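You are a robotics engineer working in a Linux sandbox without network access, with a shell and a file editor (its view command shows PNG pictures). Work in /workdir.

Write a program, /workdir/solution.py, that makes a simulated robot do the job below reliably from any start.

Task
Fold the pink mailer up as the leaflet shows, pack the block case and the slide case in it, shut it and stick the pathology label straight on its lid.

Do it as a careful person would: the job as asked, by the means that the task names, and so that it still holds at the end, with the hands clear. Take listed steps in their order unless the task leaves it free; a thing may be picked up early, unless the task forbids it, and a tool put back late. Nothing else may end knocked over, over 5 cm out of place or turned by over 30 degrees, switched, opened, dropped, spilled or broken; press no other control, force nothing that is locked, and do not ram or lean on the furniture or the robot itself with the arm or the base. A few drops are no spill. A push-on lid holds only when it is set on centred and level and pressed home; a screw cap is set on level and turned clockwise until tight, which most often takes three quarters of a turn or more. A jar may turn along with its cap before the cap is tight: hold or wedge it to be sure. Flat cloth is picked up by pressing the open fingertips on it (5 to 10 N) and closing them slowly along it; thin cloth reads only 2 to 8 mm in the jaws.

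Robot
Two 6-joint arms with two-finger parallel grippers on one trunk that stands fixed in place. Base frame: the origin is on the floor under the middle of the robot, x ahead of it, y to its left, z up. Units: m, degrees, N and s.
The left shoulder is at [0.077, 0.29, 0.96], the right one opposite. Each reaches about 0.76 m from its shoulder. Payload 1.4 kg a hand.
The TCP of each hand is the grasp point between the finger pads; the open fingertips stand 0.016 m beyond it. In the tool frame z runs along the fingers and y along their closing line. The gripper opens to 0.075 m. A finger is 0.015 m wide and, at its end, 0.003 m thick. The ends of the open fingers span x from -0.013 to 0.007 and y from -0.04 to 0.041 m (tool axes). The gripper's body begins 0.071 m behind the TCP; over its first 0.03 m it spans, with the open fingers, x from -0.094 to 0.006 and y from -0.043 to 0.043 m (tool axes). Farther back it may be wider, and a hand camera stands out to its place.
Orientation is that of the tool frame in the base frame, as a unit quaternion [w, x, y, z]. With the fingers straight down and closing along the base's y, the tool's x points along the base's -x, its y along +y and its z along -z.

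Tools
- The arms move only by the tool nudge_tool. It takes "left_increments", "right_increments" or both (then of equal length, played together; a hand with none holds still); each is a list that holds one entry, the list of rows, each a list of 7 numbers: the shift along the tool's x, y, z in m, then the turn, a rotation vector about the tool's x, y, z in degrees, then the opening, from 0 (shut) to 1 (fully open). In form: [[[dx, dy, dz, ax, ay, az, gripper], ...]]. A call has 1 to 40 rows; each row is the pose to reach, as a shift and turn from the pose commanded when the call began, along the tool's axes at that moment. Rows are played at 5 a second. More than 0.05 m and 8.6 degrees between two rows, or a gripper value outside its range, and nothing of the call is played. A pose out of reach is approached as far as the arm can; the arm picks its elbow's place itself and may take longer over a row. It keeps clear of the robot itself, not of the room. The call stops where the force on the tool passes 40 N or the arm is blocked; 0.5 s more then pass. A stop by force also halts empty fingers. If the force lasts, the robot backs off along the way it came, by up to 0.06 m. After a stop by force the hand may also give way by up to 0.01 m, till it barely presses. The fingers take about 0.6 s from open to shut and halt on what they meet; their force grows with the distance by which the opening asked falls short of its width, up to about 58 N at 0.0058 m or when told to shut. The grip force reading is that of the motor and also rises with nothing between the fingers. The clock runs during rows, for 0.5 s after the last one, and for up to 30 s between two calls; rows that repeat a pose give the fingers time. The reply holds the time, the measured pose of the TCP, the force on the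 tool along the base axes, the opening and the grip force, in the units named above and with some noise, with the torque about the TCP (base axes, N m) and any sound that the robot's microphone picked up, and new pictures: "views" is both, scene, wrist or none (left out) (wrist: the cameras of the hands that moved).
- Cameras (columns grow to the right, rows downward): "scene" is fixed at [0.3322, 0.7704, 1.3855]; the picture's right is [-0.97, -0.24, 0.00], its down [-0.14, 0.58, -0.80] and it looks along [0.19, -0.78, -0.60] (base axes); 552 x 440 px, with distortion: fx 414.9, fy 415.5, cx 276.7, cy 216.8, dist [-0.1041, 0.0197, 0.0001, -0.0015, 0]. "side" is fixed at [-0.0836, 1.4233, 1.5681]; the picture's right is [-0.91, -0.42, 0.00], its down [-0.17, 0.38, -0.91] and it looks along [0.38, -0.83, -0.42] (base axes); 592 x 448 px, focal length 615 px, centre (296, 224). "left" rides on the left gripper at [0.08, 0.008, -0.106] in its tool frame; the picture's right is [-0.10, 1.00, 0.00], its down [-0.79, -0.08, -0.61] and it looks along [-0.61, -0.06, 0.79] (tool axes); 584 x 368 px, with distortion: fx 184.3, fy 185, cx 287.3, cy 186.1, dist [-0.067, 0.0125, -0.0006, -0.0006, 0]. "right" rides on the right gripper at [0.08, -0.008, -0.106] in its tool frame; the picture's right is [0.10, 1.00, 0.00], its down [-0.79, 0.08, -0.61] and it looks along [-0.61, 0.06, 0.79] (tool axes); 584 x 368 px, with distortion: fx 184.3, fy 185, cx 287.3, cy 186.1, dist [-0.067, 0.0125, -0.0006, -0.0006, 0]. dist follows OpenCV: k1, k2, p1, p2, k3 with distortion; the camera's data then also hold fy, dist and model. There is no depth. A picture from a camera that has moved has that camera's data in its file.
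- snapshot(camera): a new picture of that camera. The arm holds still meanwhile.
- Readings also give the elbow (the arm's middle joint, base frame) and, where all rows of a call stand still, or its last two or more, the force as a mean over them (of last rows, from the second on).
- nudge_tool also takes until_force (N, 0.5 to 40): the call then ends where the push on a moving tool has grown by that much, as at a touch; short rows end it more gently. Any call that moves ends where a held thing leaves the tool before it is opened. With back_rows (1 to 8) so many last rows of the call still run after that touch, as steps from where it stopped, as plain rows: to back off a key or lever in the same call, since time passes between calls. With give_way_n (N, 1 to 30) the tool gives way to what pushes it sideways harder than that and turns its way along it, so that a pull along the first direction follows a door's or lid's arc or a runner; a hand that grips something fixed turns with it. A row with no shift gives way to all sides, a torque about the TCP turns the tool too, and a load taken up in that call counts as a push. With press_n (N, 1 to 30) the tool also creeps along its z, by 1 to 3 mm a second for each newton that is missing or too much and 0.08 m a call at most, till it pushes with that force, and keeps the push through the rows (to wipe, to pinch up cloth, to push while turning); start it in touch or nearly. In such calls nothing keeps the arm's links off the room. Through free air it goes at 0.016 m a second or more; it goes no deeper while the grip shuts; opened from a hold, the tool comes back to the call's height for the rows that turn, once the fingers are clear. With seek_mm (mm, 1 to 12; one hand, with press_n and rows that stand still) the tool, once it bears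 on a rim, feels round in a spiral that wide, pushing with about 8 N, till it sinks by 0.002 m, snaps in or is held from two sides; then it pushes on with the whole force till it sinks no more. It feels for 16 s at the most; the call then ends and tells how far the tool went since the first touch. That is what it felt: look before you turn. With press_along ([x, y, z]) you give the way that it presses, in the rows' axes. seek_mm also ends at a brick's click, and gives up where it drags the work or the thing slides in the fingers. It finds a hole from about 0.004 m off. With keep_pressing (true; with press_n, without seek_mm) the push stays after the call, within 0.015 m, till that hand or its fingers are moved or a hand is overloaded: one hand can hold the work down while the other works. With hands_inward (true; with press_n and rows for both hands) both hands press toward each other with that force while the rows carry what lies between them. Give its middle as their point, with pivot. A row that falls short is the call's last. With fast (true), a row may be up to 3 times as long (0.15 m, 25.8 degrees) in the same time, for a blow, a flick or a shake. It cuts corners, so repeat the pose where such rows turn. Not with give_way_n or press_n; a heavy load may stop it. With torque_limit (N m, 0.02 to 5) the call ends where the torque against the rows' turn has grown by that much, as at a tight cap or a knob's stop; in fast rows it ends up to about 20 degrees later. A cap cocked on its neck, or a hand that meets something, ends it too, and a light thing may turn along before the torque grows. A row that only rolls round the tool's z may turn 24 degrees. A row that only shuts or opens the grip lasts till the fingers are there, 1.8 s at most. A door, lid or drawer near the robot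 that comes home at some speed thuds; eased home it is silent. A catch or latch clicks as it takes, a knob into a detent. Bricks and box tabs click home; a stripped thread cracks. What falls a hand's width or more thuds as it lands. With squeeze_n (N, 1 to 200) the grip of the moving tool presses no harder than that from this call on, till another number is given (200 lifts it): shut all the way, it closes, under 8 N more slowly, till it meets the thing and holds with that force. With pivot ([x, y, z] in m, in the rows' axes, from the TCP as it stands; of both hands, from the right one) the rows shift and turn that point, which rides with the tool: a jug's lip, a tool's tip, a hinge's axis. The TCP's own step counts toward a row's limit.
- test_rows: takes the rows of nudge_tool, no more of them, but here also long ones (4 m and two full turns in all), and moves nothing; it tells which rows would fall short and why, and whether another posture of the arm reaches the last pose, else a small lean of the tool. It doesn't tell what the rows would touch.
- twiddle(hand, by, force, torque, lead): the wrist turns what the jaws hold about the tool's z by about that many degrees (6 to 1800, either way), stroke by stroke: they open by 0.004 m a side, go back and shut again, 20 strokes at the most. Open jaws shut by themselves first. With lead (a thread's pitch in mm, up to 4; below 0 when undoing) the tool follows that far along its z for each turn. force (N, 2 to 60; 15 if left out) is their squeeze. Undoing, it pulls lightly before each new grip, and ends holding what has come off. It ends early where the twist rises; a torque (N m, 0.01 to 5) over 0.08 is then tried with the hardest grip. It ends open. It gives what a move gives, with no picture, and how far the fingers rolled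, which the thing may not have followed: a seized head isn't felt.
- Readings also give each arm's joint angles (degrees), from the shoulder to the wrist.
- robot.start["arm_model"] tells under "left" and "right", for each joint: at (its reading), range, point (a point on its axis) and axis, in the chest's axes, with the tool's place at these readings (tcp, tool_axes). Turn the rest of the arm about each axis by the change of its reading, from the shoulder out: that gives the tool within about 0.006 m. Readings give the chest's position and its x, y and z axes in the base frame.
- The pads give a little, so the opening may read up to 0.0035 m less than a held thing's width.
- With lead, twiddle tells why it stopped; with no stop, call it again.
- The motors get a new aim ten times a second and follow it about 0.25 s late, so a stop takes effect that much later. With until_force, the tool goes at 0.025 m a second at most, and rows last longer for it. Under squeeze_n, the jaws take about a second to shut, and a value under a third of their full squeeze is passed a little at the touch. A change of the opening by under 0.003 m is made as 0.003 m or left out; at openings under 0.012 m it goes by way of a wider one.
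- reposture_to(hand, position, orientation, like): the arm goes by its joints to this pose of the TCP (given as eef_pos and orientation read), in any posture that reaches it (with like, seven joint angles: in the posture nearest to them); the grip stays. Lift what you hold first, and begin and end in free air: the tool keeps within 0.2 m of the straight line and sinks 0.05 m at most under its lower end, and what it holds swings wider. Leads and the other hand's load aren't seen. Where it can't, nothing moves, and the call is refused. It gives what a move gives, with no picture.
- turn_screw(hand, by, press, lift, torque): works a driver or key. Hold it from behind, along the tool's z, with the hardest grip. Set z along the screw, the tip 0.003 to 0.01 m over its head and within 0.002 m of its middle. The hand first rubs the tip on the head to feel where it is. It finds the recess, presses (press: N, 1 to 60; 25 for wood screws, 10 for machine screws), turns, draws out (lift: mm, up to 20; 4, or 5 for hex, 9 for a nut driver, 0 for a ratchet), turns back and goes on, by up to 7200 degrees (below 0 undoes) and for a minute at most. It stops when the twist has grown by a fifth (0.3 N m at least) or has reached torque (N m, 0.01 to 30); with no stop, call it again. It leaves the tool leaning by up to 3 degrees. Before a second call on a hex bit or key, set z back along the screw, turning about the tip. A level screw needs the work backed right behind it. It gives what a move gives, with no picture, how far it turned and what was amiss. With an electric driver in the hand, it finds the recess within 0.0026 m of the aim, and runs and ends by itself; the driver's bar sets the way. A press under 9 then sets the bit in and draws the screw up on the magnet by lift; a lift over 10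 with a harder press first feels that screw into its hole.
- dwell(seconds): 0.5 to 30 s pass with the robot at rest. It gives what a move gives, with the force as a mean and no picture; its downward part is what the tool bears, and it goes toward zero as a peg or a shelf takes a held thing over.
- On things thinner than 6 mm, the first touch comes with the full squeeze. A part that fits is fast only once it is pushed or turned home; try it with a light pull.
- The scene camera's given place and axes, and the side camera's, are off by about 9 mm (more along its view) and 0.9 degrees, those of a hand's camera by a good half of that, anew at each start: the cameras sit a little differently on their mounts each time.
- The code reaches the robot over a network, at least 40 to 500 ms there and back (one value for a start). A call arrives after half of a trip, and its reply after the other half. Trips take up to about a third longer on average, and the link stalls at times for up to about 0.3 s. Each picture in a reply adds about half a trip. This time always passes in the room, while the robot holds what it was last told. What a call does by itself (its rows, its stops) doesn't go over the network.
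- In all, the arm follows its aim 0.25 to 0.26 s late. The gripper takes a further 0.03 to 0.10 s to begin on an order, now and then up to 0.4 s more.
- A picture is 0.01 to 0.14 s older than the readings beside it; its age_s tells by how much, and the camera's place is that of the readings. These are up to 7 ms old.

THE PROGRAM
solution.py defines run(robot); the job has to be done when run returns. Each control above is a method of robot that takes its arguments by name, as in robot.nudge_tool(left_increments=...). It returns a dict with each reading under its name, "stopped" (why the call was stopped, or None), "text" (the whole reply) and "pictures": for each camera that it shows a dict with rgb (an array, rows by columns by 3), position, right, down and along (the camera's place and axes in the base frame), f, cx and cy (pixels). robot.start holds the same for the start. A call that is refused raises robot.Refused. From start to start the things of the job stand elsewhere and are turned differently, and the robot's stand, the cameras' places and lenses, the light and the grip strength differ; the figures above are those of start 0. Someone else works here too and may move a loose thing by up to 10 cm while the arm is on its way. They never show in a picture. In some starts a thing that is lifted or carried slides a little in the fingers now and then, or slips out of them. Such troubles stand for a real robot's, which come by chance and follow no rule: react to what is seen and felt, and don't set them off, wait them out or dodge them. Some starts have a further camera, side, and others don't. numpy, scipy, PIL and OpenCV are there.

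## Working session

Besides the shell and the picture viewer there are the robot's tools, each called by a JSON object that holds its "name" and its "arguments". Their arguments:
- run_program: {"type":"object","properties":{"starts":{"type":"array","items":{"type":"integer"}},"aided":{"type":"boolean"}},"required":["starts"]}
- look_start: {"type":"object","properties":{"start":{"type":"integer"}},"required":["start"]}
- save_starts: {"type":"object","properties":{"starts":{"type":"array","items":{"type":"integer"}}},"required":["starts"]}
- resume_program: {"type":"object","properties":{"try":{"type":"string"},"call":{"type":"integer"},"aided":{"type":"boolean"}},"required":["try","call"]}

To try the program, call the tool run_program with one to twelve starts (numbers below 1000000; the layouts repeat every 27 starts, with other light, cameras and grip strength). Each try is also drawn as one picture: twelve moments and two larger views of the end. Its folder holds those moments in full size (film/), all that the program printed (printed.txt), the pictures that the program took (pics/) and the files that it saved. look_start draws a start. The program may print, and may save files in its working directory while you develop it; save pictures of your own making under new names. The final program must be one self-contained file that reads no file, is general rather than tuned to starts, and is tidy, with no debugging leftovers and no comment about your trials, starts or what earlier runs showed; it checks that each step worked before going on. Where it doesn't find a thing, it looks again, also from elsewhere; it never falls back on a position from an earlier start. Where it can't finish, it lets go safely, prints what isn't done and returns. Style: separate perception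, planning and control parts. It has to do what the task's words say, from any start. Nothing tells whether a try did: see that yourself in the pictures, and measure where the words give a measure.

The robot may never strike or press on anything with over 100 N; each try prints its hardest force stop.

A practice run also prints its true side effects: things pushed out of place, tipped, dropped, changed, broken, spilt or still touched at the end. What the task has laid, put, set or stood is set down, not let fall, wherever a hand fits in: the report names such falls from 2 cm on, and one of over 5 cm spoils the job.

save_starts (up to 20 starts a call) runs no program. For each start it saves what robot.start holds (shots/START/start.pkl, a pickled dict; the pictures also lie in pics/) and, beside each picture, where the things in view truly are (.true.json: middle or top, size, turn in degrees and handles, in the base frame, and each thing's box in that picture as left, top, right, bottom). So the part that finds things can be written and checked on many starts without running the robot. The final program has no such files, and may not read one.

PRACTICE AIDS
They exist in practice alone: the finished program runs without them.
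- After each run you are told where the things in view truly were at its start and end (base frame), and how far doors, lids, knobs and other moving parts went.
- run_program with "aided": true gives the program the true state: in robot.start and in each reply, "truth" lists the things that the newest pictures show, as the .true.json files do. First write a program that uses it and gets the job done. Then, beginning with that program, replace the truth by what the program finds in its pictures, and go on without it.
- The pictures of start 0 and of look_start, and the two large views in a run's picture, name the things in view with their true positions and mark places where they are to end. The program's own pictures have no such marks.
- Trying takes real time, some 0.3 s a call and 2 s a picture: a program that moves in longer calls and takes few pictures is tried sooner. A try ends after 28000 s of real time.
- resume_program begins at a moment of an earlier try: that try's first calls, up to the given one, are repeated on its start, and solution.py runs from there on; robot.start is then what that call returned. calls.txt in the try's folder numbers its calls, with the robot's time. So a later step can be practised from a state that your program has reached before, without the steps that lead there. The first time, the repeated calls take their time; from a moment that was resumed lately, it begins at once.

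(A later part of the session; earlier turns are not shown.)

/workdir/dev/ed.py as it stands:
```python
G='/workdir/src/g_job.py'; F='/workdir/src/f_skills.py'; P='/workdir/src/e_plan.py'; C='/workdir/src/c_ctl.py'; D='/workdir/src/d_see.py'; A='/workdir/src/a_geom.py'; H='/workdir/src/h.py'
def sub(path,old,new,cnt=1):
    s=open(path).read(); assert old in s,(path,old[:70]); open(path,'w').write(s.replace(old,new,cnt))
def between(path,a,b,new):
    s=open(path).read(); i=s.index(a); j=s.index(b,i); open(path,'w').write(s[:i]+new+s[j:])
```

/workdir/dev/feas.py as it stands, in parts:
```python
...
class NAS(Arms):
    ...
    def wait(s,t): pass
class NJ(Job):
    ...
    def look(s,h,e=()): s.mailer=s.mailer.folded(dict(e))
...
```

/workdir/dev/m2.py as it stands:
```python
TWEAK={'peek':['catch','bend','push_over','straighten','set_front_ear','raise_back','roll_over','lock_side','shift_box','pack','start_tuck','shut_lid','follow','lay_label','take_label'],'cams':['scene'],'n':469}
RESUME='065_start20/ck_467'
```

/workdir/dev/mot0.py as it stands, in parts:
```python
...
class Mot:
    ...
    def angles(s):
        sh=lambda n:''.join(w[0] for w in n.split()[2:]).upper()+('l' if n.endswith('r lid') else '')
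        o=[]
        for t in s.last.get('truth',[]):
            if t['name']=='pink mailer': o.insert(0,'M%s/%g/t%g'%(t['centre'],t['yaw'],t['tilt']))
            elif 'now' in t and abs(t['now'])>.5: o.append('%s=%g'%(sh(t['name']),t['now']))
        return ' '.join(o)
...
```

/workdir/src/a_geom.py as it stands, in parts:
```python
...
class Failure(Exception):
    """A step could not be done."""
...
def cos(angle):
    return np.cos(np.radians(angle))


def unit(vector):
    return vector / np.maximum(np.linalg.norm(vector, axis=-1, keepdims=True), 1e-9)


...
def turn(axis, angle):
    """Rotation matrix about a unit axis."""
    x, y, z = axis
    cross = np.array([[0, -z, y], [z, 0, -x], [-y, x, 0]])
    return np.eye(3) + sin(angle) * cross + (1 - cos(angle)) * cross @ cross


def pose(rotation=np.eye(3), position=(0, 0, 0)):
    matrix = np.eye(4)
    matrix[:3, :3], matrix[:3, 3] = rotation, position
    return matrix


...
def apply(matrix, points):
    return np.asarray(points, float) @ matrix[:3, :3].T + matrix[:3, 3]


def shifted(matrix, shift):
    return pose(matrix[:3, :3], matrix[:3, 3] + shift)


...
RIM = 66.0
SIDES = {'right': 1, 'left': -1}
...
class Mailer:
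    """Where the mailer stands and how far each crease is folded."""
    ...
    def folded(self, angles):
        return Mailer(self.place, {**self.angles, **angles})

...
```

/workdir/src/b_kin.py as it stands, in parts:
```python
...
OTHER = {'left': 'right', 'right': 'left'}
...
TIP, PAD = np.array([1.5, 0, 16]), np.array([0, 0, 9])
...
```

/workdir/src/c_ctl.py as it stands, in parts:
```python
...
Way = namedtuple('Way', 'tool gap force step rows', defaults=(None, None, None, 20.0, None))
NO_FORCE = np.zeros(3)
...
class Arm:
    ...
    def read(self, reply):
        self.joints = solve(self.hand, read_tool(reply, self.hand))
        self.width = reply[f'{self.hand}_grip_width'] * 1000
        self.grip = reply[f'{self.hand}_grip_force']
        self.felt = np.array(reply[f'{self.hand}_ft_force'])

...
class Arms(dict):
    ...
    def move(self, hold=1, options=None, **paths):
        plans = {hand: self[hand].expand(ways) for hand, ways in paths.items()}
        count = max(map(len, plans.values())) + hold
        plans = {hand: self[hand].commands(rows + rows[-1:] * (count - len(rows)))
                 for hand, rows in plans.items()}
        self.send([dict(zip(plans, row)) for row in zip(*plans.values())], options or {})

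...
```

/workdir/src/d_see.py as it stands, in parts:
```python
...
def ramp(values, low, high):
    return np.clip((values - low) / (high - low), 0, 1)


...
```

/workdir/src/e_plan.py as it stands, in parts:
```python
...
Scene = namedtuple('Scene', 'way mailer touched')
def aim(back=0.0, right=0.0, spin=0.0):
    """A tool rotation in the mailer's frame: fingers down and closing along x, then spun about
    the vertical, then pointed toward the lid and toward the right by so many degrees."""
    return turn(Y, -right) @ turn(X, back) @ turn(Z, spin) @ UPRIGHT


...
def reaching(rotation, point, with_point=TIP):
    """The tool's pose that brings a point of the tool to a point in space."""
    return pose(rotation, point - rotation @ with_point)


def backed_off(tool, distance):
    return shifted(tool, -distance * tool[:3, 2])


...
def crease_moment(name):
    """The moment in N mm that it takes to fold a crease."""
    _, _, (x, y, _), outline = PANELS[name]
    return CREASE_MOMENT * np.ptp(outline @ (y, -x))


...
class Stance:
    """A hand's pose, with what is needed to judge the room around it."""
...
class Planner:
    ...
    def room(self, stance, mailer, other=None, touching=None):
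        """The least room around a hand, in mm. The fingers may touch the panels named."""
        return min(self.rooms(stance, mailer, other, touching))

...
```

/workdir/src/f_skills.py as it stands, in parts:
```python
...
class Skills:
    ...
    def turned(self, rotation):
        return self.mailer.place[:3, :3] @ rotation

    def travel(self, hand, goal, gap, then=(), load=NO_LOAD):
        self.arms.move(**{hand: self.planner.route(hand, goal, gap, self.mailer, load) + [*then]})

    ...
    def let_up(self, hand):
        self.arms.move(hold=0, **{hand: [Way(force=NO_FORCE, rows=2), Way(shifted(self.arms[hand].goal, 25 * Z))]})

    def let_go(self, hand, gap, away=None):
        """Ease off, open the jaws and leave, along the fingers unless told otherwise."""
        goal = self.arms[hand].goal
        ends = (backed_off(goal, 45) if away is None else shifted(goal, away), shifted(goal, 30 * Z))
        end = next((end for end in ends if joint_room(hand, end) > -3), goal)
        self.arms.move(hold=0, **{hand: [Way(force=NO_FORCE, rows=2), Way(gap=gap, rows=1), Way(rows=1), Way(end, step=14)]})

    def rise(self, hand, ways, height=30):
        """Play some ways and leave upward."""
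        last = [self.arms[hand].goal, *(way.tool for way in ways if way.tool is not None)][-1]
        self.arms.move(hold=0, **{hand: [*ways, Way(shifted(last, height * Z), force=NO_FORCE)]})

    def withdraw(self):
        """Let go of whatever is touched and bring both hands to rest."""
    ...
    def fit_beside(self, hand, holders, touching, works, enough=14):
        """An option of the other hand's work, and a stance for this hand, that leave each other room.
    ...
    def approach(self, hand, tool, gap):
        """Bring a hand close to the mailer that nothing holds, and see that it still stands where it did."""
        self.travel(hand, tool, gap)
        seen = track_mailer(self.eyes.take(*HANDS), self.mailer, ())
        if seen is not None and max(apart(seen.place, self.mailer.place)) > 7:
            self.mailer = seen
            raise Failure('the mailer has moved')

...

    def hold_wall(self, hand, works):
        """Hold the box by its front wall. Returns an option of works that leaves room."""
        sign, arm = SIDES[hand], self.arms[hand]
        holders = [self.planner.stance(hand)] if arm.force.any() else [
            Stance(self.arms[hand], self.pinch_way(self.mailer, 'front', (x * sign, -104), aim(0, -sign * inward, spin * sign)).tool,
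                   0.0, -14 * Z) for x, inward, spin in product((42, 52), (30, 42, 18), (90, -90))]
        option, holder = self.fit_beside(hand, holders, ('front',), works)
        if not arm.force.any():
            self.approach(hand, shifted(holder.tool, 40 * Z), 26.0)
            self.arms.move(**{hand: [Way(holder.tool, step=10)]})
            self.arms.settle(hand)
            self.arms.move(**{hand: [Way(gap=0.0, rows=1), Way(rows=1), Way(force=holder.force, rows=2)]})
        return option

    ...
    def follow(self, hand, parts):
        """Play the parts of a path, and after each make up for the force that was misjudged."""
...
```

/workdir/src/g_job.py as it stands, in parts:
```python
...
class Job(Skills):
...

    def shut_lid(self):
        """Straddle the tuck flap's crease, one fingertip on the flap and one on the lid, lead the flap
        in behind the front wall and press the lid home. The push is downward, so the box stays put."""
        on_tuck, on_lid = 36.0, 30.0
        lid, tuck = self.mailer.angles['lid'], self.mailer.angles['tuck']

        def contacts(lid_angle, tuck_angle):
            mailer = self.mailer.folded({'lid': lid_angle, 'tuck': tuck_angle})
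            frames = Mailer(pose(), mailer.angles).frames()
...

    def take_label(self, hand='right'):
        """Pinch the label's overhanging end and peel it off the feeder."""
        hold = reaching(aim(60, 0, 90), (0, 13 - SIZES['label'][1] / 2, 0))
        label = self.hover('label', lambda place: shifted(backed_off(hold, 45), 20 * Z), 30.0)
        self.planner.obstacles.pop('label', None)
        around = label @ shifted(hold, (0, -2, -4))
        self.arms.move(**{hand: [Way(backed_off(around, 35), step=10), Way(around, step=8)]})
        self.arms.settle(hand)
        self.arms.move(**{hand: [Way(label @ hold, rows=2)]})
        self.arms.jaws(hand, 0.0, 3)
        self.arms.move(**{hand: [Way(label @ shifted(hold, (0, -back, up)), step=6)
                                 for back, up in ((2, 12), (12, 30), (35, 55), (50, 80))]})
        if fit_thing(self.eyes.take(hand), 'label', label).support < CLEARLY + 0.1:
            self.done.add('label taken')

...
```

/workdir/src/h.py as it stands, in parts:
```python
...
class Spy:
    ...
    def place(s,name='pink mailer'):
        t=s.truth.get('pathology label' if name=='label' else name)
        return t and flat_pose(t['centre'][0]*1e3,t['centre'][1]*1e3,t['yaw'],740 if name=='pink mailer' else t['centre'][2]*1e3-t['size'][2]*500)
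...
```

```bash
cd /workdir; cut -c1-190 runs/066_start20/log.txt | grep -v "^   true" | sed -n 1,75p | cut -c1-150
```

```text
== folding the right wing | call 469 902s
   choose 5 fit_beside<hold_wall<push_over 12 [] [154. 114.  14.   5.  94.  21.  35. 257. 239.]
   471 travel<push_over R[128 64 121] e[4.1 4.1 5.6] F[3 1 1] w0.0 g38 || M(404 44|-89 t0) F=89 B=90 RBE=90 RO=90 RT=82 RI=97 RW=7 LO=90 LT=82 LI=98
   473 bend<push_over R[122 41 119] e[6.2 1.6 5.5] F[5 -0 1] w0.0 g38 || RFE=89 RW=31
   475 bend<push_over R[90 10 108] e[-10.0 -12.2 -3.5] F[1 1 2] w0.0 g38 || Lid=3 RW=75
   477 bend<push_over R[69 18 116] e[-6.4 -1.6 4.1] F[2 -2 1] w0.0 g38 || Lid=0 RW=103
   479 bend<push_over R[51 28 117] e[-3.6 1.2 6.0] F[3 -1 1] w0.0 g39 || Lid=-3 Tk=50 RW=130
   481 bend<push_over R[36 37 119] e[0.3 2.6 8.1] F[2 -2 1] w0.0 g39 || RW=153
   483 bend<push_over R[31 45 119] e[-1.4 2.4 8.5] F[1 -3 1] w0.0 g38 || RW=166
   486 push_over<set_wing R[111 -3 121] e[-0.2 -2.0 -2.6] F[-1 -0 -1] w0.0 g38 || RW=98
   487 travel<visit R[114 -99 168] e[1.1 1.4 3.4] F[0 1 -1] w0.0 g38
 SEE#0 0.56 1s [404.2 45.6 -88.2] moved[-0.0 1.1 0.0]0.7 F=91 B=89 Tk=47 RFE=91 RBE=90 RO=90 RT=82 RI=89 RW=99 LFE=90 LBE=90 LO=89 LT=83 LI=94
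== folding the left wing | call 489 938s
   490 let_go<set_wing L[-40 -51 94] e[1.5 1.0 1.5] F[-0 -0 -0] w25.5
   choose 7 fit_beside<hold_wall<push_over 144 [] [188. 117.  19.  50.  94.   7.  18. 210. 237.]
   491 travel<park L[-297 -88 178] e[0.5 -1.6 2.6] F[0 0 -0] w25.5
   492 travel<approach R[50 -51 87] e[0.6 -0.0 0.2] F[1 -2 -0] w26.0
 SEE#1 0.58 0s [402.5 47.5 -89.0] moved[-2.0 -1.7 0.0]-0.8 F=90 B=89 Tk=49 RFE=91 RBE=89 RO=89 RT=85 RI=93 RW=99 LFE=90 LBE=90 LO=89 LT=81 LI=94
   496 hold_wall<push_over R[52 -53 45] e[1.7 -2.3 -1.7] F[0 0 0] w26.0 || LFE=90
   497 settle<hold_wall R[51 -52 46] e[1.0 -1.2 -1.2] F[1 -0 0] w26.0
   499 hold_wall<push_over R[53 -54 44] e[3.3 -3.0 -3.4] F[1 -1 12] w2.5 g51 || 
   501 travel<push_over L[-127 60 115] e[-3.0 -1.8 -0.1] F[-3 1 -2] w0.0 g39 || LBE=90 LW=9
   503 bend<push_over L[-120 37 113] e[-3.2 -3.3 -0.3] F[-4 0 2] w0.0 g40 || LW=32
   505 bend<push_over L[-91 10 105] e[6.9 -10.9 -6.2] F[-1 1 1] w0.0 g39 || LW=75
   507 bend<push_over L[-71 16 109] e[4.5 -2.9 -2.3] F[-3 -0 1] w0.0 g39 || Lid=1 LW=100
   509 bend<push_over L[-53 28 115] e[4.5 1.5 4.0] F[-2 -2 0] w0.0 g39 || LW=128
   511 bend<push_over L[-34 37 118] e[2.4 3.9 7.2] F[-1 -2 2] w0.0 g40 || Lid=-4 LW=155
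   513 bend<push_over L[-30 47 119] e[1.8 5.0 8.5] F[0 -2 1] w0.0 g39 || LW=169
   516 push_over<set_wing L[-110 -3 127] e[1.6 -1.0 3.5] F[1 0 -3] w0.0 g39 || LW=100
   517 travel<visit L[-119 -96 166] e[0.3 -0.0 1.9] F[-0 0 -1] w0.0 g39
 SEE#2 0.57 1s [406.5 45.1 -89.0] moved[0.6 2.2 0.0]-0.9 F=90 B=89 Tk=49 RFE=91 RBE=88 RO=89 RT=85 RI=92 RW=97 LFE=90 LBE=90 LO=89 LT=87 LI=99 LW=99
== shutting the lid | call 519 996s
   521 let_go<withdraw R[74 -52 87] e[1.4 0.5 1.0] F[1 -1 -1] w19.5 || 
   522 travel<park L[-297 -93 173] e[-0.2 -0.2 -1.8] F[-0 -2 -1] w0.0 g40
   523 travel<park R[383 -104 174] e[-0.4 0.6 -0.9] F[-1 -1 1] w19.5
   524 travel<park L[-296 -94 175] e[0.8 -1.1 -0.7] F[0 -1 -2] w0.0 g40
   choose 20 shut_lid 1 ['left', 25] [110.  67.  20.  50. 109.  39.  83. 239. 238.]
   526 travel<approach L[5 51 214] e[3.0 0.5 1.9] F[-2 -3 -2] w62.5 || 
 SEE#3 0.64 0s [405.0 43.2 -88.8] moved[1.9 -1.5 0.0]0.3 F=90 B=89 Tk=51 RFE=91 RBE=89 RO=90 RT=84 RI=93 RW=97 LFE=90 LBE=90 LO=92 LT=82 LI=93 LW=99
   530 follow<shut_lid L[3 23 150] e[0.3 -2.0 -6.4] F[2 2 4] w62.5 || Lid=14 Tk=100
   532 follow<shut_lid L[2 16 140] e[0.2 16.8 10.0] F[0 0 7] w47.8 || Lid=18 Tk=115
   534 follow<shut_lid L[1 -9 122] e[-0.8 -5.3 0.9] F[1 1 4] w38.0 || M(410 44|-88 t0) Lid=37 Tk=107
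   536 follow<shut_lid L[-1 -27 101] e[-3.5 -13.3 -6.9] F[1 -0 2] w35.5 || M(410 47|-88 t0) Lid=57 Tk=99
   538 follow<shut_lid L[-0 -25 93] e[-2.3 -4.0 -1.7] F[2 0 1] w36.0 || M(421 47|-89 t0) Lid=64 Tk=89
   540 follow<shut_lid L[-0 -30 78] e[-2.4 -5.3 -6.2] F[-1 -1 2] w36.0 || M(428 47|-88 t0) Lid=71 Tk=82
   542 shut_lid L[-7 -42 70] e[-9.5 -11.8 -12.9] F[1 -0 1] w39.0 || M(419 51|-90 t0) Lid=84 Tk=62
   544 shut_lid L[-9 -50 64] e[-11.7 -9.9 -11.1] F[-1 -0 5] w54.2 || Tk=53
   546 shut_lid L[-9 -53 65] e[-11.2 -5.9 -4.0] F[-2 -3 9] w62.5 || Tk=47
   548 shut_lid L[-8 -54 63] e[-10.2 -6.2 1.8] F[-3 -4 15] w62.5 || Lid=87 Tk=41
   550 shut_lid L[-8 -55 61] e[-10.4 -7.3 0.2] F[-3 -4 22] w62.5 || Tk=30
   553 let_up<shut_lid L[6 -44 93] e[3.8 3.5 7.0] F[-0 0 0] w62.5 || Lid=67 Tk=47
   555 rise<shut_lid L[6 -44 130] e[3.6 3.8 3.4] F[-0 -1 -1] w62.5 || Lid=54
   556 travel<visit L[-120 -100 133] e[-0.3 -0.3 0.7] F[0 2 -0] w62.5
 SEE#4 0.68 3s [420.2 51.1 -90.4] moved[-5.7 13.7 0.0]-1.3 F=93 B=91 Lid=54 Tk=48 RFE=91 RBE=88 RO=90 RT=84 RI=92 RW=100 LFE=91 LBE=90 LO=89 LT=87 LI=
== shutting the lid | call 558 1059s
   559 travel<park L[-286 -113 174] e[1.7 0.5 -1.1] F[1 -1 -1] w62.5
   560 travel<park R[391 -109 176] e[-0.8 -0.1 0.9] F[-1 0 -1] w19.5
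   561 travel<park L[-287 -114 175] e[0.7 -0.1 -0.0] F[1 0 -2] w62.5
   choose 20 shut_lid 1 ['left', 25] [107.  67.  20.  50. 105.  39.  83. 237. 237.]
   563 travel<approach L[2 -50 136] e[-0.6 -4.6 -1.2] F[-1 -2 0] w62.5 || 
 SEE#5 0.62 0s [419.8 49.8 -89.9] moved[1.3 -0.4 0.0]0.5 F=93 B=91 Lid=54 Tk=47 RFE=91 RBE=88 RO=90 RT=84 RI=92 RW=102 LFE=91 LBE=90 LO=91 LT=87 LI=10
   567 follow<shut_lid L[-5 -46 81] e[-6.9 -11.1 -7.7] F[0 2 0] w49.5 || M(429 49|-90 t0) Lid=73 Tk=59
   569 follow<shut_lid L[1 -31 80] e[-1.2 0.9 -1.0] F[-1 -1 2] w44.5 || M(447 45|-89 t0) Tk=62
   571 follow<shut_lid L[7 12 122] e[4.9 18.5 1.7] F[-0 -1 0] w38.5 || M(467 41|-87 t0) Lid=54 Tk=59
   573 follow<shut_lid L[-3 -29 96] e[-4.9 -12.4 -10.1] F[1 2 -1] w38.5 || Lid=63
   575 follow<shut_lid L[4 -24 94] e[1.4 0.0 1.5] F[0 1 -0] w38.5 || M(473 40|-86 t0) Lid=59
   577 follow<shut_lid L[4 -29 79] e[1.5 -2.4 -3.0] F[-0 -0 1] w38.5 || M(476 39|-86 t0) Lid=63
   579 shut_lid L[-10 -52 62] e[-12.0 -20.2 -18.9] F[0 -1 0] w38.5 || Lid=54
   581 shut_lid L[-17 -66 46] e[-19.2 -23.4 -27.3] F[-1 -2 0] w53.5 || 
   583 shut_lid L[-18 -74 41] e[-20.2 -25.2 -25.4] F[-1 -1 0] w62.2 || 
   585 shut_lid L[-21 -80 33] e[-22.8 -30.4 -26.5] F[0 -0 1] w62.2 || 
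   587 shut_lid L[-35 -99 17] e[-37.2 -49.3 -42.7] F[-0 -0 0] w62.2 || 
   590 let_up<shut_lid L[8 -45 88] e[5.6 4.2 3.9] F[-1 -1 -1] w62.2 || M(486 32|-85 t0) Lid=43
   592 rise<shut_lid L[5 -44 127] e[2.8 5.8 2.5] F[1 0 -1] w62.2 || 
   593 travel<visit L[-80 -129 145] e[-1.3 -0.8 2.3] F[1 1 0] w62.2
```

```bash
cd /workdir; cat > /tmp/e.py <<'E'
exec(open('/workdir/dev/ed.py').read())
between(G,"    def shut_lid(","    def take_label(",'''    def shut_lid(self, hand='left'):
        """Straddle the tuck flap's crease, one fingertip on the flap and one on the lid, lead the flap
        in behind the front wall and press the lid home."""
        sign, arm, on_tuck, on_lid = SIDES[hand], self.arms[hand], 36.0, 30.0
        lid, tuck = self.mailer.angles['lid'], self.mailer.angles['tuck']

        def contacts(lid_angle, tuck_angle):
            mailer = self.mailer.folded({'lid': lid_angle, 'tuck': tuck_angle})
            frames = Mailer(pose(), mailer.angles).frames()
            return (mailer, apply(frames['tuck'], (-22 * sign, 214 + on_tuck, 0)), frames['tuck'][:3, 2],
                    apply(frames['lid'], (-22 * sign, 214 - on_lid, 0)), frames['lid'][:3, 2])

        def scene(mailer, point, side, pitch, gap, force, inward):
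            rotation = turn(X, pitch) @ aim(0, -sign * inward, 90 * sign)
            tool = reaching(rotation, point, (4, side * np.sign(rotation[1, 1]) * gap / 2, 16))
            return Scene(Way(self.mailer.place @ tool, gap, self.turned(force), 7), mailer, ('tuck', 'lid', 'front'))

        def leading(lid_angle, tuck_angle, load, inward):
            mailer, front, into_tuck, rear, into_lid = contacts(lid_angle, tuck_angle)
            pitch, gap = np.degrees(np.arctan2(*(rear - front)[:0:-1])), np.linalg.norm(rear - front)
            push, moment = load * crease_moment('tuck') / on_tuck, 0.8 * crease_moment('lid') * ramp(lid_angle - lid, 0, 11)
            bear = max(0, moment - push * (on_tuck + 99.5 * cos(tuck_angle))) / (99.5 - on_lid)
            if pitch < 0:
                pitch, gap, bear = 0, np.interp(pitch, (-20, 0), (62, gap)), 0
            return scene(mailer, front, -1, pitch, gap, push * into_tuck + bear * into_lid, inward)

        def pressing(lid_angle, pitch, gap, force, inward):
            mailer, _, _, rear, into_lid = contacts(lid_angle, 95)
            return scene(mailer, rear, 1, pitch, gap, force * unit(into_lid - 2 * Z), inward)

        def above(inward):
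            way, mailer, touched = leading(lid, tuck, 0, inward)
            return Scene(Way(shifted(way.tool, self.turned((0, -10, 22))), way.gap, NO_FORCE), mailer, touched)

        self.withdraw()
        inward = self.back_up(OTHER[hand], {
            inward: [above(inward), leading(64, 116, 0.4, inward), leading(lid, tuck, 0, inward), pressing(90, 12, 62, 8, inward)]
            for inward in (25, 35, 15, 45)})
        self.travel(hand, *above(inward).way[:2], then=[leading(lid, tuck, 0.1, inward).way])
        folding = [[(4, (tuck + 85) / 2, 0.6), (14, 88, 1)], [(24, 92, 1), (30, 102, 1)], [(34, 116, 0.9)]]
        path = [[(np.clip(lid, low, 42), *rest) for low, *rest in part] for part in folding]
        path += [[(46, 117, 0.6)], [(57, 117, 0.5)], [(65, 117, 0.5)]]
        self.follow(hand, [[leading(*point, inward).way for point in part] for part in path])
        for point in ((69, 30, 40, 6), (76, 20, 54, 7), (84, 12, 62, 8), (90, 12, 62, 8), (90, 12, 62, 15)):
            self.arms.move(**{hand: [pressing(*point, inward).way]})
            if apply(arm.tool, TIP)[2] < self.mailer.place[2, 3] + RIM - 18:
                raise Failure('the finger has slipped off the lid')
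        self.arms.wait(8)
        self.let_go(OTHER[hand], 0, self.turned((-40 * sign, 20, 40)))
        self.let_up(hand)
        self.rise(hand, [], 40)
        self.look(hand, {'lid': 91, 'tuck': 89})

''')
sub(F,"    def hold_wall(",'''    def back_up(self, hand, works):
        """Lay the shut fingers behind the box, so that it cannot slide away. Returns an option of works that leaves room."""
        sign = SIDES[hand]
        holders = [Stance(self.arms[hand], reaching(self.turned(aim(back, -sign * inward)), apply(self.mailer.place, (x * sign, 53, 36)),
                                                    np.array([7, 0, 16])), 0.0, self.turned(-0.5 * Y))
                   for back, x, inward in product((-5, -1), (25, 40), (55, 62, 48, 70))]
        touching = ['back', *(f'{hand} {part}' for part in ('outer', 'top', 'inner', 'back ear'))]
        option, holder = self.fit_beside(hand, holders, touching, works, enough=8)
        behind = shifted(holder.tool, self.turned(16 * Y))
        self.approach(hand, backed_off(behind, 55), 0.0)
        self.arms.move(**{hand: [Way(behind, step=12), Way(holder.tool, force=holder.force, step=5)]})
        return option

    def hold_wall(''')
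E
python3 /tmp/e.py; XS="390 410 440 470" YS="-10 20 60 100" python3 dev/feas.py lid; grep -n "^==" runs/066_start20/log.txt | head -3;  sed -i "s/'n':469/'n':521/; s/065_start20\/ck_467/066_start20\/ck_519/" dev/m2.py; ./mk dev/m2.py; timeout 300 python3 dev/fake.py 20; grep -v "^   [0-9]" /tmp/fake/20/log.txt | cut -c1-150| grep -v "SEE\|true" | head -5
```

```text
               x390            | x410            | x440            | x470             y [-10, 20, 60, 100]
pack slide       6   6   6   6 |   6   6   6   6 |   6   6   6   6 |   6   6   6   3
lid             11  11   9  11 |  11  10  11  11 |  11  11  11   9 |   -   r   r   r
1:== folding the right wing | call 469 902s
14:== folding the left wing | call 489 938s
35:== shutting the lid | call 519 996s
== shutting the lid | call 521 0s
   choose 9 fit_beside<back_up<shut_lid 4 [25] [ 66. 209.  20.  49.  18.   9.  10.  53.  80.]
== peeling the label off | call 561 58s
 THING#None label 0.00 [664.0 -231.0 823.0]-87.0 err[0.0 0.0 0.0]0.0
 HELD#None label 0.00 [0.0 0.0 0.0]0.0
```

{"name": "resume_program", "arguments": {"try": "066_start20", "call": 519, "aided": true}}

```text
start 20: the program ran to its end; ended at 1372 s after 227 calls; force stops 0; side effects: none; picture: runs/067_start20/film.png
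truly, at the start (base frame, m): pink mailer middle [0.389, 0.033, 0.741], turned -87.0 degrees; block case middle [0.563, -0.236, 0.758], turned -87.0 degrees; pink mailer inside top [0.393, 0.034, 0.743], turned -87.0 degrees; slide case middle [0.491, -0.24, 0.757], turned -87.0 degrees; pathology label middle [0.664, -0.231, 0.823], turned -87.0 degrees; pink mailer front wall middle [0.306, 0.029, 0.741], turned to 0.0 degrees (shut 90.0, open 0.0); pink mailer left front ear middle [0.303, 0.132, 0.741], turned to -0.0 degrees (shut 90.0, open 0.0); pink mailer right front ear middle [0.312, -0.073, 0.741], turned to -0.0 degrees (shut 90.0, open 0.0); pink mailer left outer wall middle [0.384, 0.148, 0.741], turned to -0.0 degrees (shut 90.0, open 0.0); pink mailer right outer wall middle [0.395, -0.081, 0.741], turned to -0.0 degrees (shut 90.0, open 0.0); pink mailer right inner wall middle [0.398, -0.15, 0.741], turned to -0.0 degrees (shut 90.0, open 0.0); pink mailer left wall top middle [0.382, 0.183, 0.741], turned to -0.0 degrees (shut 90.0, open 0.0); pink mailer right wall top middle [0.396, -0.116, 0.741], turned to -0.0 degrees (shut 90.0, open 0.0); pink mailer back wall middle [0.472, 0.037, 0.741], turned to -0.0 degrees (shut 90.0, open 0.0); pink mailer left inner wall middle [0.38, 0.217, 0.741], turned to -0.0 degrees (shut 90.0, open 0.0); pink mailer left back ear middle [0.466, 0.14, 0.741], turned to 0.0 degrees (shut 90.0, open 0.0)
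truly, at the end (base frame, m): pink mailer middle [0.394, 0.006, 0.741], turned -92.0 degrees; slide case middle [0.402, 0.044, 0.752], turned 176.0 degrees; pathology label middle [0.664, -0.231, 0.823], turned -87.0 degrees; pink mailer left wall top middle [0.397, 0.087, 0.805], turned to 82.2 degrees (shut 90.0, open 0.0); pink mailer left lid wing middle [0.393, 0.075, 0.814], turned to 99.1 degrees (shut 90.0, open 0.0); pink mailer right wall top middle [0.39, -0.074, 0.805], turned to 82.6 degrees (shut 90.0, open 0.0); pink mailer left outer wall middle [0.397, 0.09, 0.773], turned to 89.6 degrees (shut 90.0, open 0.0); pink mailer right lid wing middle [0.387, -0.062, 0.814], turned to 97.5 degrees (shut 90.0, open 0.0); pink mailer left inner wall middle [0.397, 0.083, 0.775], turned to 97.1 degrees (shut 90.0, open 0.0); pink mailer right outer wall middle [0.39, -0.077, 0.773], turned to 89.6 degrees (shut 90.0, open 0.0); pink mailer right inner wall middle [0.39, -0.07, 0.775], turned to 96.7 degrees (shut 90.0, open 0.0); pink mailer tuck flap middle [0.335, 0.009, 0.856], turned to 45.9 degrees (shut 90.0, open 0.0); pink mailer lid middle [0.403, 0.006, 0.833], turned to 54.6 degrees (shut 90.0, open 0.0); pink mailer front wall middle [0.343, 0.009, 0.773], turned to 90.8 degrees (shut 90.0, open 0.0); dispatch board middle [0.614, -0.233, 0.744], turned -87.0 degrees; pink mailer back wall middle [0.445, 0.004, 0.773], turned to 90.8 degrees (shut 90.0, open 0.0)
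truly, parts that move: pink mailer front wall turns from 90 (shut) to 0 (open) degrees: 0 at the start, 0 to 91.2 on the way, 90.8 at the end; pink mailer left front ear turns from 90 (shut) to 0 (open) degrees: -0 at the start, -0 to 89.5 on the way, 89.4 at the end; pink mailer right front ear turns from 90 (shut) to 0 (open) degrees: -0 at the start, -0 to 89.5 on the way, 89.5 at the end; pink mailer left outer wall turns from 90 (shut) to 0 (open) degrees: -0 at the start, -0 to 89.6 on the way, 89.6 at the end; pink mailer right outer wall turns from 90 (shut) to 0 (open) degrees: -0 at the start, -0 to 89.6 on the way, 89.6 at the end; pink mailer right inner wall turns from 90 (shut) to 0 (open) degrees: -0 at the start, -0 to 97 on the way, 96.7 at the end; pink mailer left wall top turns from 90 (shut) to 0 (open) degrees: -0 at the start, -0 to 82.2 on the way, 82.2 at the end; pink mailer right wall top turns from 90 (shut) to 0 (open) degrees: -0 at the start, -0 to 82.6 on the way, 82.6 at the end
Stopped: shutting the lid did not work. Not done: shutting the lid, peeling the label off, laying the label on the lid, pressing the label down.
```

```bash
cd /workdir; grep -v "^   true\|park" runs/067_start20/log.txt | sed -n 1,46p | cut -c1-170; grep -c . runs/067_start20/log.txt; ls runs/067_start20/pics | head -30 | tr '\n' ' '; cat dev/film.py | head -20
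```

```text
== shutting the lid | call 521 997s
   523 let_go<withdraw R[73 -51 88] e[0.8 1.4 1.6] F[-0 -1 0] w19.5 || M(406 44|-89 t0) F=90 B=89 Tk=50 RO=90 RT=82 RI=97 RW=98 LT=82 LI=98 LW=100
   choose 9 fit_beside<back_up<shut_lid 4 [25] [ 66. 209.  20.  49.  18.   9.  10.  53.  80.]
   527 travel<approach R[76 77 53] e[0.4 -2.7 -1.1] F[1 -2 1] w0.0 g39
 SEE#0 0.52 0s [405.8 44.9 -88.4] moved[0.2 -0.8 0.0]0.7 F=91 B=90 Tk=51 RFE=92 RBE=88 RO=91 RT=88 RI=93 RW=96 LFE=90 LBE=90 LO=89 LT=87 LI=102 LW=98
   531 back_up<shut_lid R[25 55 33] e[0.9 -3.8 -3.3] F[0 2 -2] w0.0 g39 || LBE=90 LO=90
   533 travel<shut_lid L[23 54 190] e[-1.6 -6.7 -0.3] F[0 -1 1] w62.0 || Tk=54
   535 follow<shut_lid L[23 20 151] e[-1.3 -4.8 -5.3] F[1 2 5] w62.0 || Lid=17 Tk=96
   537 follow<shut_lid L[23 13 139] e[-1.1 14.0 9.2] F[-0 1 5] w47.5 || Tk=115
   >> 538 stopped in row 2 (left hand): the held thing left the tool; the commanded pose is now the measured one
   540 follow<shut_lid L[22 -9 122] e[-1.8 -5.3 0.8] F[1 0 4] w38.0 R[24 55 33] e[-0.7 -3.4 -2.7] F[-0 1 -1] w0.0 g39 || Lid=35
   542 follow<shut_lid L[23 -22 103] e[-1.7 -8.2 -5.7] F[1 1 1] w36.0 g4 || Lid=52
   544 follow<shut_lid L[23 -28 90] e[-1.5 -6.6 -5.0] F[1 -0 2] w35.7 || Lid=63 LFE=90
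   546 follow<shut_lid L[24 -28 80] e[-0.5 -3.3 -4.1] F[0 -3 2] w37.7 R[24 59 32] e[-0.7 0.6 -3.6] F[-0 2 -1] w0.0 g39 || M(409 43|-89 t0) Lid=72 Tk=109
   548 shut_lid L[24 -32 77] e[-0.6 -2.6 -5.3] F[1 1 3] w39.8 || Tk=101
   550 shut_lid L[24 -32 76] e[-0.8 8.2 0.6] F[-1 1 6] w54.2 || M(408 43|-89 t6)
   552 shut_lid L[24 -29 74] e[-0.7 18.3 5.1] F[-1 1 8] w62.0 || M(407 43|-89 t4) F=87
   554 shut_lid L[25 -29 72] e[0.6 19.2 10.9] F[-2 1 14] w62.0 || 
   556 shut_lid L[23 -29 67] e[-1.0 18.9 5.9] F[-3 2 20] w61.7 || M(405 42|-90 t1) Lid=76
   559 let_go<shut_lid R[64 78 69] e[-1.0 -0.1 -6.7] F[0 -1 -1] w0.0 g39 || 
   561 let_up<shut_lid L[28 -44 86] e[3.5 3.9 -0.2] F[1 0 -0] w62.2 || M(390 40|-91 t0) Lid=73
   563 rise<shut_lid L[29 -41 129] e[4.8 7.0 2.4] F[-0 -1 0] w62.2 || 
   564 travel<visit L[-123 -101 133] e[-2.5 -0.9 1.1] F[1 2 -0] w62.2
 SEE#1 0.53 2s [391.9 42.0 -91.4] moved[2.9 -14.6 0.0]-2.4 F=90 B=91 Lid=71 Tk=105 RFE=91 RBE=87 RO=89 RT=85 RI=92 RW=95 LFE=90 LBE=90 LO=90 LT=87 LI=101 LW=103
== shutting the lid | call 566 1072s
   choose 11 fit_beside<back_up<shut_lid 1 [25] [110. 188.  20.  45.  38.  12.  11.  75.  89.]
   576 travel<approach R[70 74 64] e[0.1 -5.4 -3.3] F[-0 -3 0] w0.0 g39
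 SEE#2 0.59 0s [389.1 41.7 -91.0] moved[0.4 -2.8 0.0]0.4 F=87 B=91 Lid=71 Tk=104 RFE=91 RBE=83 RO=90 RT=87 RI=92 RW=95 LFE=90 LBE=91 LO=90 LT=87 LI=101 LW=104
   580 back_up<shut_lid R[26 53 33] e[1.4 -5.1 -2.8] F[-0 3 -2] w0.0 g39 || 
   582 travel<shut_lid L[25 -28 81] e[0.3 4.0 5.8] F[-3 -4 7] w43.0 R[25 58 33] e[0.0 -0.5 -3.0] F[-1 3 -1] w0.0 g39 || M(393 36|-91 t0) F=91 Tk=108
   584 follow<shut_lid L[23 -10 112] e[-1.4 10.3 -5.5] F[-1 -5 -0] w49.8 R[24 60 33] e[-0.4 1.9 -3.0] F[-1 3 -1] w0.0 g39 || M(396 37|-92 t0) Lid=48 Tk=99
   586 follow<shut_lid L[20 -13 111] e[-4.3 3.7 -2.8] F[1 -0 1] w44.0 || 
   588 follow<shut_lid L[21 -16 109] e[-3.2 -2.7 -2.2] F[-1 -2 1] w37.7 || Lid=52 Tk=108
   590 follow<shut_lid L[26 -18 107] e[1.4 -2.0 0.4] F[1 -0 2] w37.7 || M(395 32|-89 t0)
   592 follow<shut_lid L[32 -20 102] e[7.9 2.8 8.4] F[0 -1 2] w38.0 || Lid=59 Tk=111
   594 follow<shut_lid L[27 -27 82] e[2.5 -0.9 -0.3] F[0 -3 1] w37.5 || Lid=70 Tk=106
   596 shut_lid L[22 -35 78] e[-1.9 -3.1 -3.0] F[0 0 4] w40.3 || Lid=74 Tk=101
   598 shut_lid L[23 -34 76] e[-1.7 7.7 2.6] F[-1 0 8] w53.2 R[25 59 33] e[0.5 0.5 -3.0] F[-1 2 0] w0.0 g40 || M(392 34|-90 t7)
   600 shut_lid L[23 -31 75] e[-1.5 18.1 7.7] F[-1 1 9] w61.5 || M(392 34|-90 t5) F=88
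   602 shut_lid L[24 -31 75] e[-0.5 18.7 14.7] F[-3 0 18] w61.5 || 
   604 shut_lid L[21 -34 71] e[-3.1 15.1 11.5] F[-2 1 25] w61.2 || 
   607 let_go<shut_lid R[65 78 71] e[0.4 -0.7 -4.9] F[-0 1 -1] w0.0 g40 || 
   609 let_up<shut_lid L[24 -42 83] e[-0.2 7.0 -1.6] F[0 -1 -1] w61.5 || M(389 33|-91 t0)
   611 rise<shut_lid L[27 -46 125] e[2.3 3.5 -0.1] F[-0 -0 -1] w61.5 || 
   612 travel<visit L[-117 -103 133] e[-0.8 2.6 1.3] F[-1 1 -0] w61.5
 SEE#3 0.56 2s [391.6 35.2 -90.9] moved[6.8 -0.2 0.0]0.5 F=90 B=92 Lid=72 Tk=107 RFE=91 RBE=83 RO=90 RT=85 RI=92 RW=95 LFE=90 LBE=90 LO=90 LT=87 LI=102 LW=107
146
577_right.json 577_right.png 578_left.json 578_left.png 579_right.json 579_right.png 582_scene.json 582_scene.png 587_left.json 587_left.png 588_right.json 588_right.png 590_scene.json 590_scene.png 592_scene.json 592_scene.png 594_scene.json 594_scene.png 596_scene.json 596_scene.png 599_scene.json 599_scene.png 601_scene.json 601_scene.png 603_scene.json 603_scene.png 605_scene.json 605_scene.png 607_scene.json 607_scene.png import sys,glob,cv2,numpy as np,os
# film.py [run] pattern... : montage of the run's pictures
run=sorted(glob.glob('runs/*'))[-1]; a=sys.argv[1:]
if a and os.path.isdir('runs/'+a[0]): run='runs/'+a.pop(0)
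fs=[f for p in (a or ['pics/*']) for f in sorted(glob.glob(f'{run}/{p}.png' if '/' in p else f'{run}/pics/{p}.png')) if not os.path.basename(f).startswith('000_')]
fs=fs[-12:] if len(fs)>12 else fs; ims=[]
for f in fs:
    im=cv2.imread(f)
    if 'left' in f or 'right' in f: im=im[::-1,::-1].copy()
    im=(255*(im/255.)**.75).astype(np.uint8); s=min(584/im.shape[1],440/im.shape[0]); im=cv2.resize(im,None,fx=s,fy=s,interpolation=cv2.INTER_AREA)
    t=np.zeros((440,584,3),np.uint8); t[:im.shape[0],:im.shape[1]]=im; cv2.putText(t,os.path.basename(f)[:-4],(4,16),0,.55,(0,255,255),2); ims.append(t)
nc=3 if len(ims)>4 else 2
while len(ims)%nc: ims.append(ims[0]*0)
rows=[np.hstack(ims[i:i+nc]) for i in range(0,len(ims),nc)]; rows=[r[:np.nonzero(r.any((1,2)))[0].max()+1] for r in rows]
cv2.imwrite('v/a.png',np.vstack(rows)); print(run,len(fs))
```

```bash
cd /workdir; cat > /tmp/e.py <<'E'
exec(open('/workdir/dev/ed.py').read())
between(G,"        def above(inward):\n            way, mailer, touched = leading(lid, tuck, 0","        self.arms.wait(8)",'''        def first(inward, away=NO_FORCE):
            way, mailer, touched = pressing(lid, 8, 58, 0, inward) if tucked_in else leading(lid, tuck, 0, inward)
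            return Scene(way._replace(tool=shifted(way.tool, self.turned(away))), mailer, touched)

        self.withdraw()
        inward = self.back_up(OTHER[hand], {
            inward: [first(inward, (0, -10, 22)), leading(61, 117, 0.5, inward), first(inward), pressing(90, 12, 62, 8, inward)]
            for inward in (25, 35, 15, 45)})
        self.travel(hand, *first(inward, (0, -10, 22)).way[:2], then=[first(inward).way])
        presses = [(76, 8, 58, 6), (84, 10, 62, 8), (90, 12, 62, 8), (90, 12, 62, 15)]
        if not tucked_in:
            folding = [[(4, (tuck + 85) / 2, 0.6), (14, 88, 1)], [(24, 92, 1), (30, 102, 1)], [(34, 116, 0.9)]]
            path = [[(np.clip(lid, low, 42), *rest) for low, *rest in part] for part in folding]
            path += [[(45, 117, 0.6)], [(54, 117, 0.5)], [(61, 117, 0.5)]]
            self.follow(hand, [[leading(*point, inward).way for point in part] for part in path])
            presses = [(64, 16, 37, 3.5), (66, 4, 42, 4), *presses]
        for point in presses:
            self.arms.move(**{hand: [pressing(*point, inward).way]})
            if apply(arm.tool, TIP)[2] < self.mailer.place[2, 3] + RIM - 18:
                raise Failure('the finger has slipped off the lid')
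''')
sub(G,"        lid, tuck = self.mailer.angles['lid'], self.mailer.angles['tuck']\n","        lid, tuck = self.mailer.angles['lid'], self.mailer.angles['tuck']\n        tucked_in = lid > 59 and tuck > 88\n")
E
python3 /tmp/e.py; ./mk dev/m2.py; timeout 300 python3 dev/fake.py 20; grep -v "^   [0-9]" /tmp/fake/20/log.txt | cut -c1-150| grep -v "SEE\|true" | head -5
```

```text
== shutting the lid | call 521 0s
   choose 9 fit_beside<back_up<shut_lid 4 [25] [ 66. 209.  20.  49.  18.   9.  10.  53.  80.]
== peeling the label off | call 563 60s
 THING#None label 0.00 [664.0 -231.0 823.0]-87.0 err[0.0 0.0 0.0]0.0
 HELD#None label 0.00 [0.0 0.0 0.0]0.0
```

{"name": "resume_program", "arguments": {"try": "066_start20", "call": 519, "aided": true}}

```text
start 20: the program ran to its end; ended at 1178 s after 95 calls; force stops 0; side effects: none; picture: runs/068_start20/film.png
truly, at the start (base frame, m): pink mailer middle [0.389, 0.033, 0.741], turned -87.0 degrees; block case middle [0.563, -0.236, 0.758], turned -87.0 degrees; pink mailer inside top [0.393, 0.034, 0.743], turned -87.0 degrees; slide case middle [0.491, -0.24, 0.757], turned -87.0 degrees; pathology label middle [0.664, -0.231, 0.823], turned -87.0 degrees; pink mailer front wall middle [0.306, 0.029, 0.741], turned to 0.0 degrees (shut 90.0, open 0.0); pink mailer left front ear middle [0.303, 0.132, 0.741], turned to -0.0 degrees (shut 90.0, open 0.0); pink mailer right front ear middle [0.312, -0.073, 0.741], turned to -0.0 degrees (shut 90.0, open 0.0); pink mailer left outer wall middle [0.384, 0.148, 0.741], turned to -0.0 degrees (shut 90.0, open 0.0); pink mailer right outer wall middle [0.395, -0.081, 0.741], turned to -0.0 degrees (shut 90.0, open 0.0); pink mailer right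 inner wall middle [0.398, -0.15, 0.741], turned to -0.0 degrees (shut 90.0, open 0.0); pink mailer left wall top middle [0.382, 0.183, 0.741], turned to -0.0 degrees (shut 90.0, open 0.0); pink mailer right wall top middle [0.396, -0.116, 0.741], turned to -0.0 degrees (shut 90.0, open 0.0); pink mailer back wall middle [0.472, 0.037, 0.741], turned to -0.0 degrees (shut 90.0, open 0.0); pink mailer left inner wall middle [0.38, 0.217, 0.741], turned to -0.0 degrees (shut 90.0, open 0.0); pink mailer left back ear middle [0.466, 0.14, 0.741], turned to 0.0 degrees (shut 90.0, open 0.0)
truly, at the end (base frame, m): slide case middle [0.389, 0.082, 0.752], turned 180.0 degrees; pathology label middle [0.395, 0.03, 0.804], turned -90.0 degrees; pink mailer left wall top middle [0.392, 0.133, 0.805], turned to 81.8 degrees (shut 90.0, open 0.0); pink mailer left outer wall middle [0.392, 0.136, 0.773], turned to 89.6 degrees (shut 90.0, open 0.0); pink mailer left inner wall middle [0.392, 0.129, 0.775], turned to 97.4 degrees (shut 90.0, open 0.0); pink mailer left lid wing middle [0.393, 0.121, 0.779], turned to 99.4 degrees (shut 90.0, open 0.0); pink mailer lid middle [0.393, 0.052, 0.802], turned to 91.5 degrees (shut 90.0, open 0.0); pink mailer front wall middle [0.34, 0.052, 0.773], turned to 89.2 degrees (shut 90.0, open 0.0); pink mailer tuck flap middle [0.343, 0.052, 0.772], turned to 88.1 degrees (shut 90.0, open 0.0); pink mailer right wall top middle [0.393, -0.028, 0.805], turned to 82.3 degrees (shut 90.0, open 0.0); pink mailer back wall middle [0.443, 0.053, 0.773], turned to 91.2 degrees (shut 90.0, open 0.0); pink mailer right outer wall middle [0.393, -0.031, 0.773], turned to 89.6 degrees (shut 90.0, open 0.0); pink mailer right lid wing middle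 [0.394, -0.016, 0.779], turned to 97.7 degrees (shut 90.0, open 0.0); dispatch board middle [0.614, -0.233, 0.744], turned -87.0 degrees; label feeder middle [0.704, -0.229, 0.785], turned -87.0 degrees
truly, parts that move: pink mailer front wall turns from 90 (shut) to 0 (open) degrees: 0 at the start, 0 to 89.8 on the way, 89.2 at the end; pink mailer left front ear turns from 90 (shut) to 0 (open) degrees: -0 at the start, -0 to 89.5 on the way, 89.5 at the end; pink mailer right front ear turns from 90 (shut) to 0 (open) degrees: -0 at the start, -0 to 89.5 on the way, 89.5 at the end; pink mailer left outer wall turns from 90 (shut) to 0 (open) degrees: -0 at the start, -0 to 89.6 on the way, 89.6 at the end; pink mailer right outer wall turns from 90 (shut) to 0 (open) degrees: -0 at the start, -0 to 89.6 on the way, 89.6 at the end; pink mailer right inner wall turns from 90 (shut) to 0 (open) degrees: -0 at the start, -0 to 97 on the way, 97 at the end; pink mailer left wall top turns from 90 (shut) to 0 (open) degrees: -0 at the start, -0 to 81.8 on the way, 81.8 at the end; pink mailer right wall top turns from 90 (shut) to 0 (open) degrees: -0 at the start, -0 to 82.3 on the way, 82.3 at the end
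Stopped: the mailer is not to be seen. Not done: pressing the label down.
```

```bash
cd /workdir; grep -v "^   true\|park" runs/068_start20/log.txt | sed -n '8,$p' | cut -c1-170
```

```text
   535 follow<shut_lid L[24 20 151] e[-0.4 -4.2 -5.3] F[2 2 5] w62.0 || Lid=18 Tk=95
   537 follow<shut_lid L[23 12 137] e[-1.0 13.1 7.4] F[1 -0 6] w47.5 || Tk=115
   539 follow<shut_lid L[23 -8 125] e[-1.1 -4.0 3.1] F[0 -0 5] w36.0 R[24 56 32] e[-0.7 -2.7 -3.4] F[-0 2 -1] w0.0 g39 || Lid=34
   541 follow<shut_lid L[23 -19 110] e[-1.1 -5.3 0.1] F[2 -0 4] w37.0 g3 || Lid=46
   543 follow<shut_lid L[23 -24 99] e[-1.4 -4.9 -0.2] F[1 -0 3] w36.7 || Lid=55
   545 follow<shut_lid L[22 -28 89] e[-2.1 -4.6 -1.3] F[-1 -3 5] w36.7 || Lid=63 LFE=90
   547 shut_lid L[26 -27 92] e[1.2 0.0 -0.8] F[-2 -1 2] w37.0 R[23 58 32] e[-1.5 -0.8 -3.6] F[-0 2 -2] w0.0 g40 || Tk=106
   549 shut_lid L[25 -27 93] e[0.8 4.5 -1.0] F[-1 -1 2] w42.5 || 
   551 shut_lid L[15 -54 70] e[-9.7 -10.4 -10.2] F[1 1 2] w57.8 || M(391 52|-89 t0) Lid=85 Tk=95
   553 shut_lid L[14 -56 61] e[-10.3 -8.2 -8.4] F[1 2 5] w60.7 || Lid=92 Tk=88
   555 shut_lid L[14 -55 59] e[-10.6 -7.3 -2.8] F[-2 -4 15] w60.5 || 
   557 shut_lid L[13 -56 57] e[-11.8 -7.9 -4.2] F[-1 -3 19] w60.7 || 
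   560 let_go<shut_lid R[66 77 72] e[1.4 -1.2 -3.9] F[-0 0 -2] w0.0 g39 || 
   562 let_up<shut_lid L[25 -44 89] e[0.6 3.8 3.0] F[1 -0 1] w60.7 || 
   564 rise<shut_lid L[26 -45 127] e[1.9 3.3 1.0] F[1 -0 -1] w60.7 || 
   565 travel<visit L[-120 -100 133] e[-0.1 -0.6 0.9] F[1 1 0] w60.7
 SEE#1 0.55 2s [393.9 54.7 -89.5] moved[-9.8 -12.4 0.0]-0.4 F=91 B=91 Lid=91 Tk=81 RFE=91 RBE=88 RO=89 RT=87 RI=92 RW=97 LFE=90 LBE=90 LO=90 LT=87 LI=101 LW=99
== peeling the label off | call 567 1071s
   569 travel<hover R[294 195 120] e[0.1 -2.9 -5.7] F[1 0 0] w30.0 || 
 THING#2 label 0.75 [659.9 -230.9 824.0]-86.5 err[-0.3 -4.1 1.0]0.5
   572 take_label R[288 229 80] e[-2.2 -2.7 -0.8] F[0 -2 1] w30.0 || 
   573 settle<take_label R[289 230 81] e[-0.8 -2.1 0.0] F[0 -2 2] w30.0
   575 take_label R[289 233 85] e[-0.2 -0.8 -0.2] F[-0 -1 -2] w30.0 || 
   578 take_label R[290 184 167] e[-1.9 -0.0 1.9] F[-0 2 -1] w0.3 g51 || 
 HELD#3 label 0.04 [-2.8 7.1 0.8]-1.3
== laying the label on the lid | call 579 1096s
   581 travel<lay_label R[17 -13 171] e[-3.4 -1.4 1.0] F[2 -0 -1] w0.3 g51 || 
 SEE#4 0.58 0s [392.7 53.0 -89.3] moved[1.7 -1.2 0.0]0.2 F=91 B=91 Lid=93 Tk=83 RFE=91 RBE=88 RO=87 RT=86 RI=91 RW=97 LFE=90 LBE=90 LO=89 LT=88 LI=100 LW=99
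   585 lay_label R[20 -12 137] e[0.5 -0.8 0.5] F[0 -1 1] w0.3 g52 || RFE=90
   >> 586 left hand out of reach, approached as far as the arm can: row 3 (row 3: the arm would meet the other arm; short by 0.013 m and 0.0 degrees)
 FAILURE a move was cut short: out of reach give_up<play<send
   587 travel<visit L[-34 32 214] e[-0.0 0.8 1.1] F[-1 -2 -0] w60.7
 HELD#5 label 0.64 [-0.1 2.7 3.0]-1.3
   choose 20 presser<lay_label 3 ['.'] [182. 178.  20.  26. 101.  40.  69. 192.]
   590 lay_label R[21 -17 125] e[1.9 -1.1 0.1] F[0 1 1] w0.3 g51 || 
   592 lay_label R[20 -32 76] e[0.7 0.5 5.9] F[-0 -2 2] w0.3 g50 || 
   594 travel<lay_label L[19 22 68] e[-0.8 -2.4 2.2] F[-2 1 13] w0.0 g36 || 
   596 lay_label R[112 -72 115] e[3.2 -2.9 0.5] F[-1 -0 -0] w12.3 || 
   598 let_up<lay_label L[21 26 95] e[1.4 2.4 4.3] F[-0 -1 -1] w0.0 g36 || 
== pressing the label down | call 598 1134s
   choose 20 presser<press_label 1 ['.'] [175. 135.  20.  50. 103.  37.  42. 227.]
   603 travel<press_label L[19 33 89] e[-0.6 -2.9 -2.3] F[-1 -2 0] w0.0 g36
   604 press_label L[20 37 88] e[-0.0 1.5 -0.4] F[1 -0 -1] w0.0 g36
   605 press_label L[20 21 87] e[0.0 1.6 -0.6] F[-1 0 0] w0.0 g36
   606 press_label L[20 5 88] e[0.2 3.0 0.0] F[-1 0 -1] w0.0 g36
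   607 press_label L[19 -13 89] e[-1.0 2.2 1.1] F[-1 1 -1] w0.0 g36
   608 press_label L[20 -30 89] e[-0.4 1.8 1.4] F[0 -0 -2] w0.0 g36
 FAILURE the mailer is not to be seen look<press_label
 FAILURE the mailer is not to be seen look
== end call 614 1178s M(392 52 1|-90 t0) F=89 B=91 Lid=92 Tk=88 RFE=90 RBE=90? RO=90 RT=82 RI=97 RW=98 LFE=90? LBE=90? LO=90 LT=82 LI=97 LW=99
```

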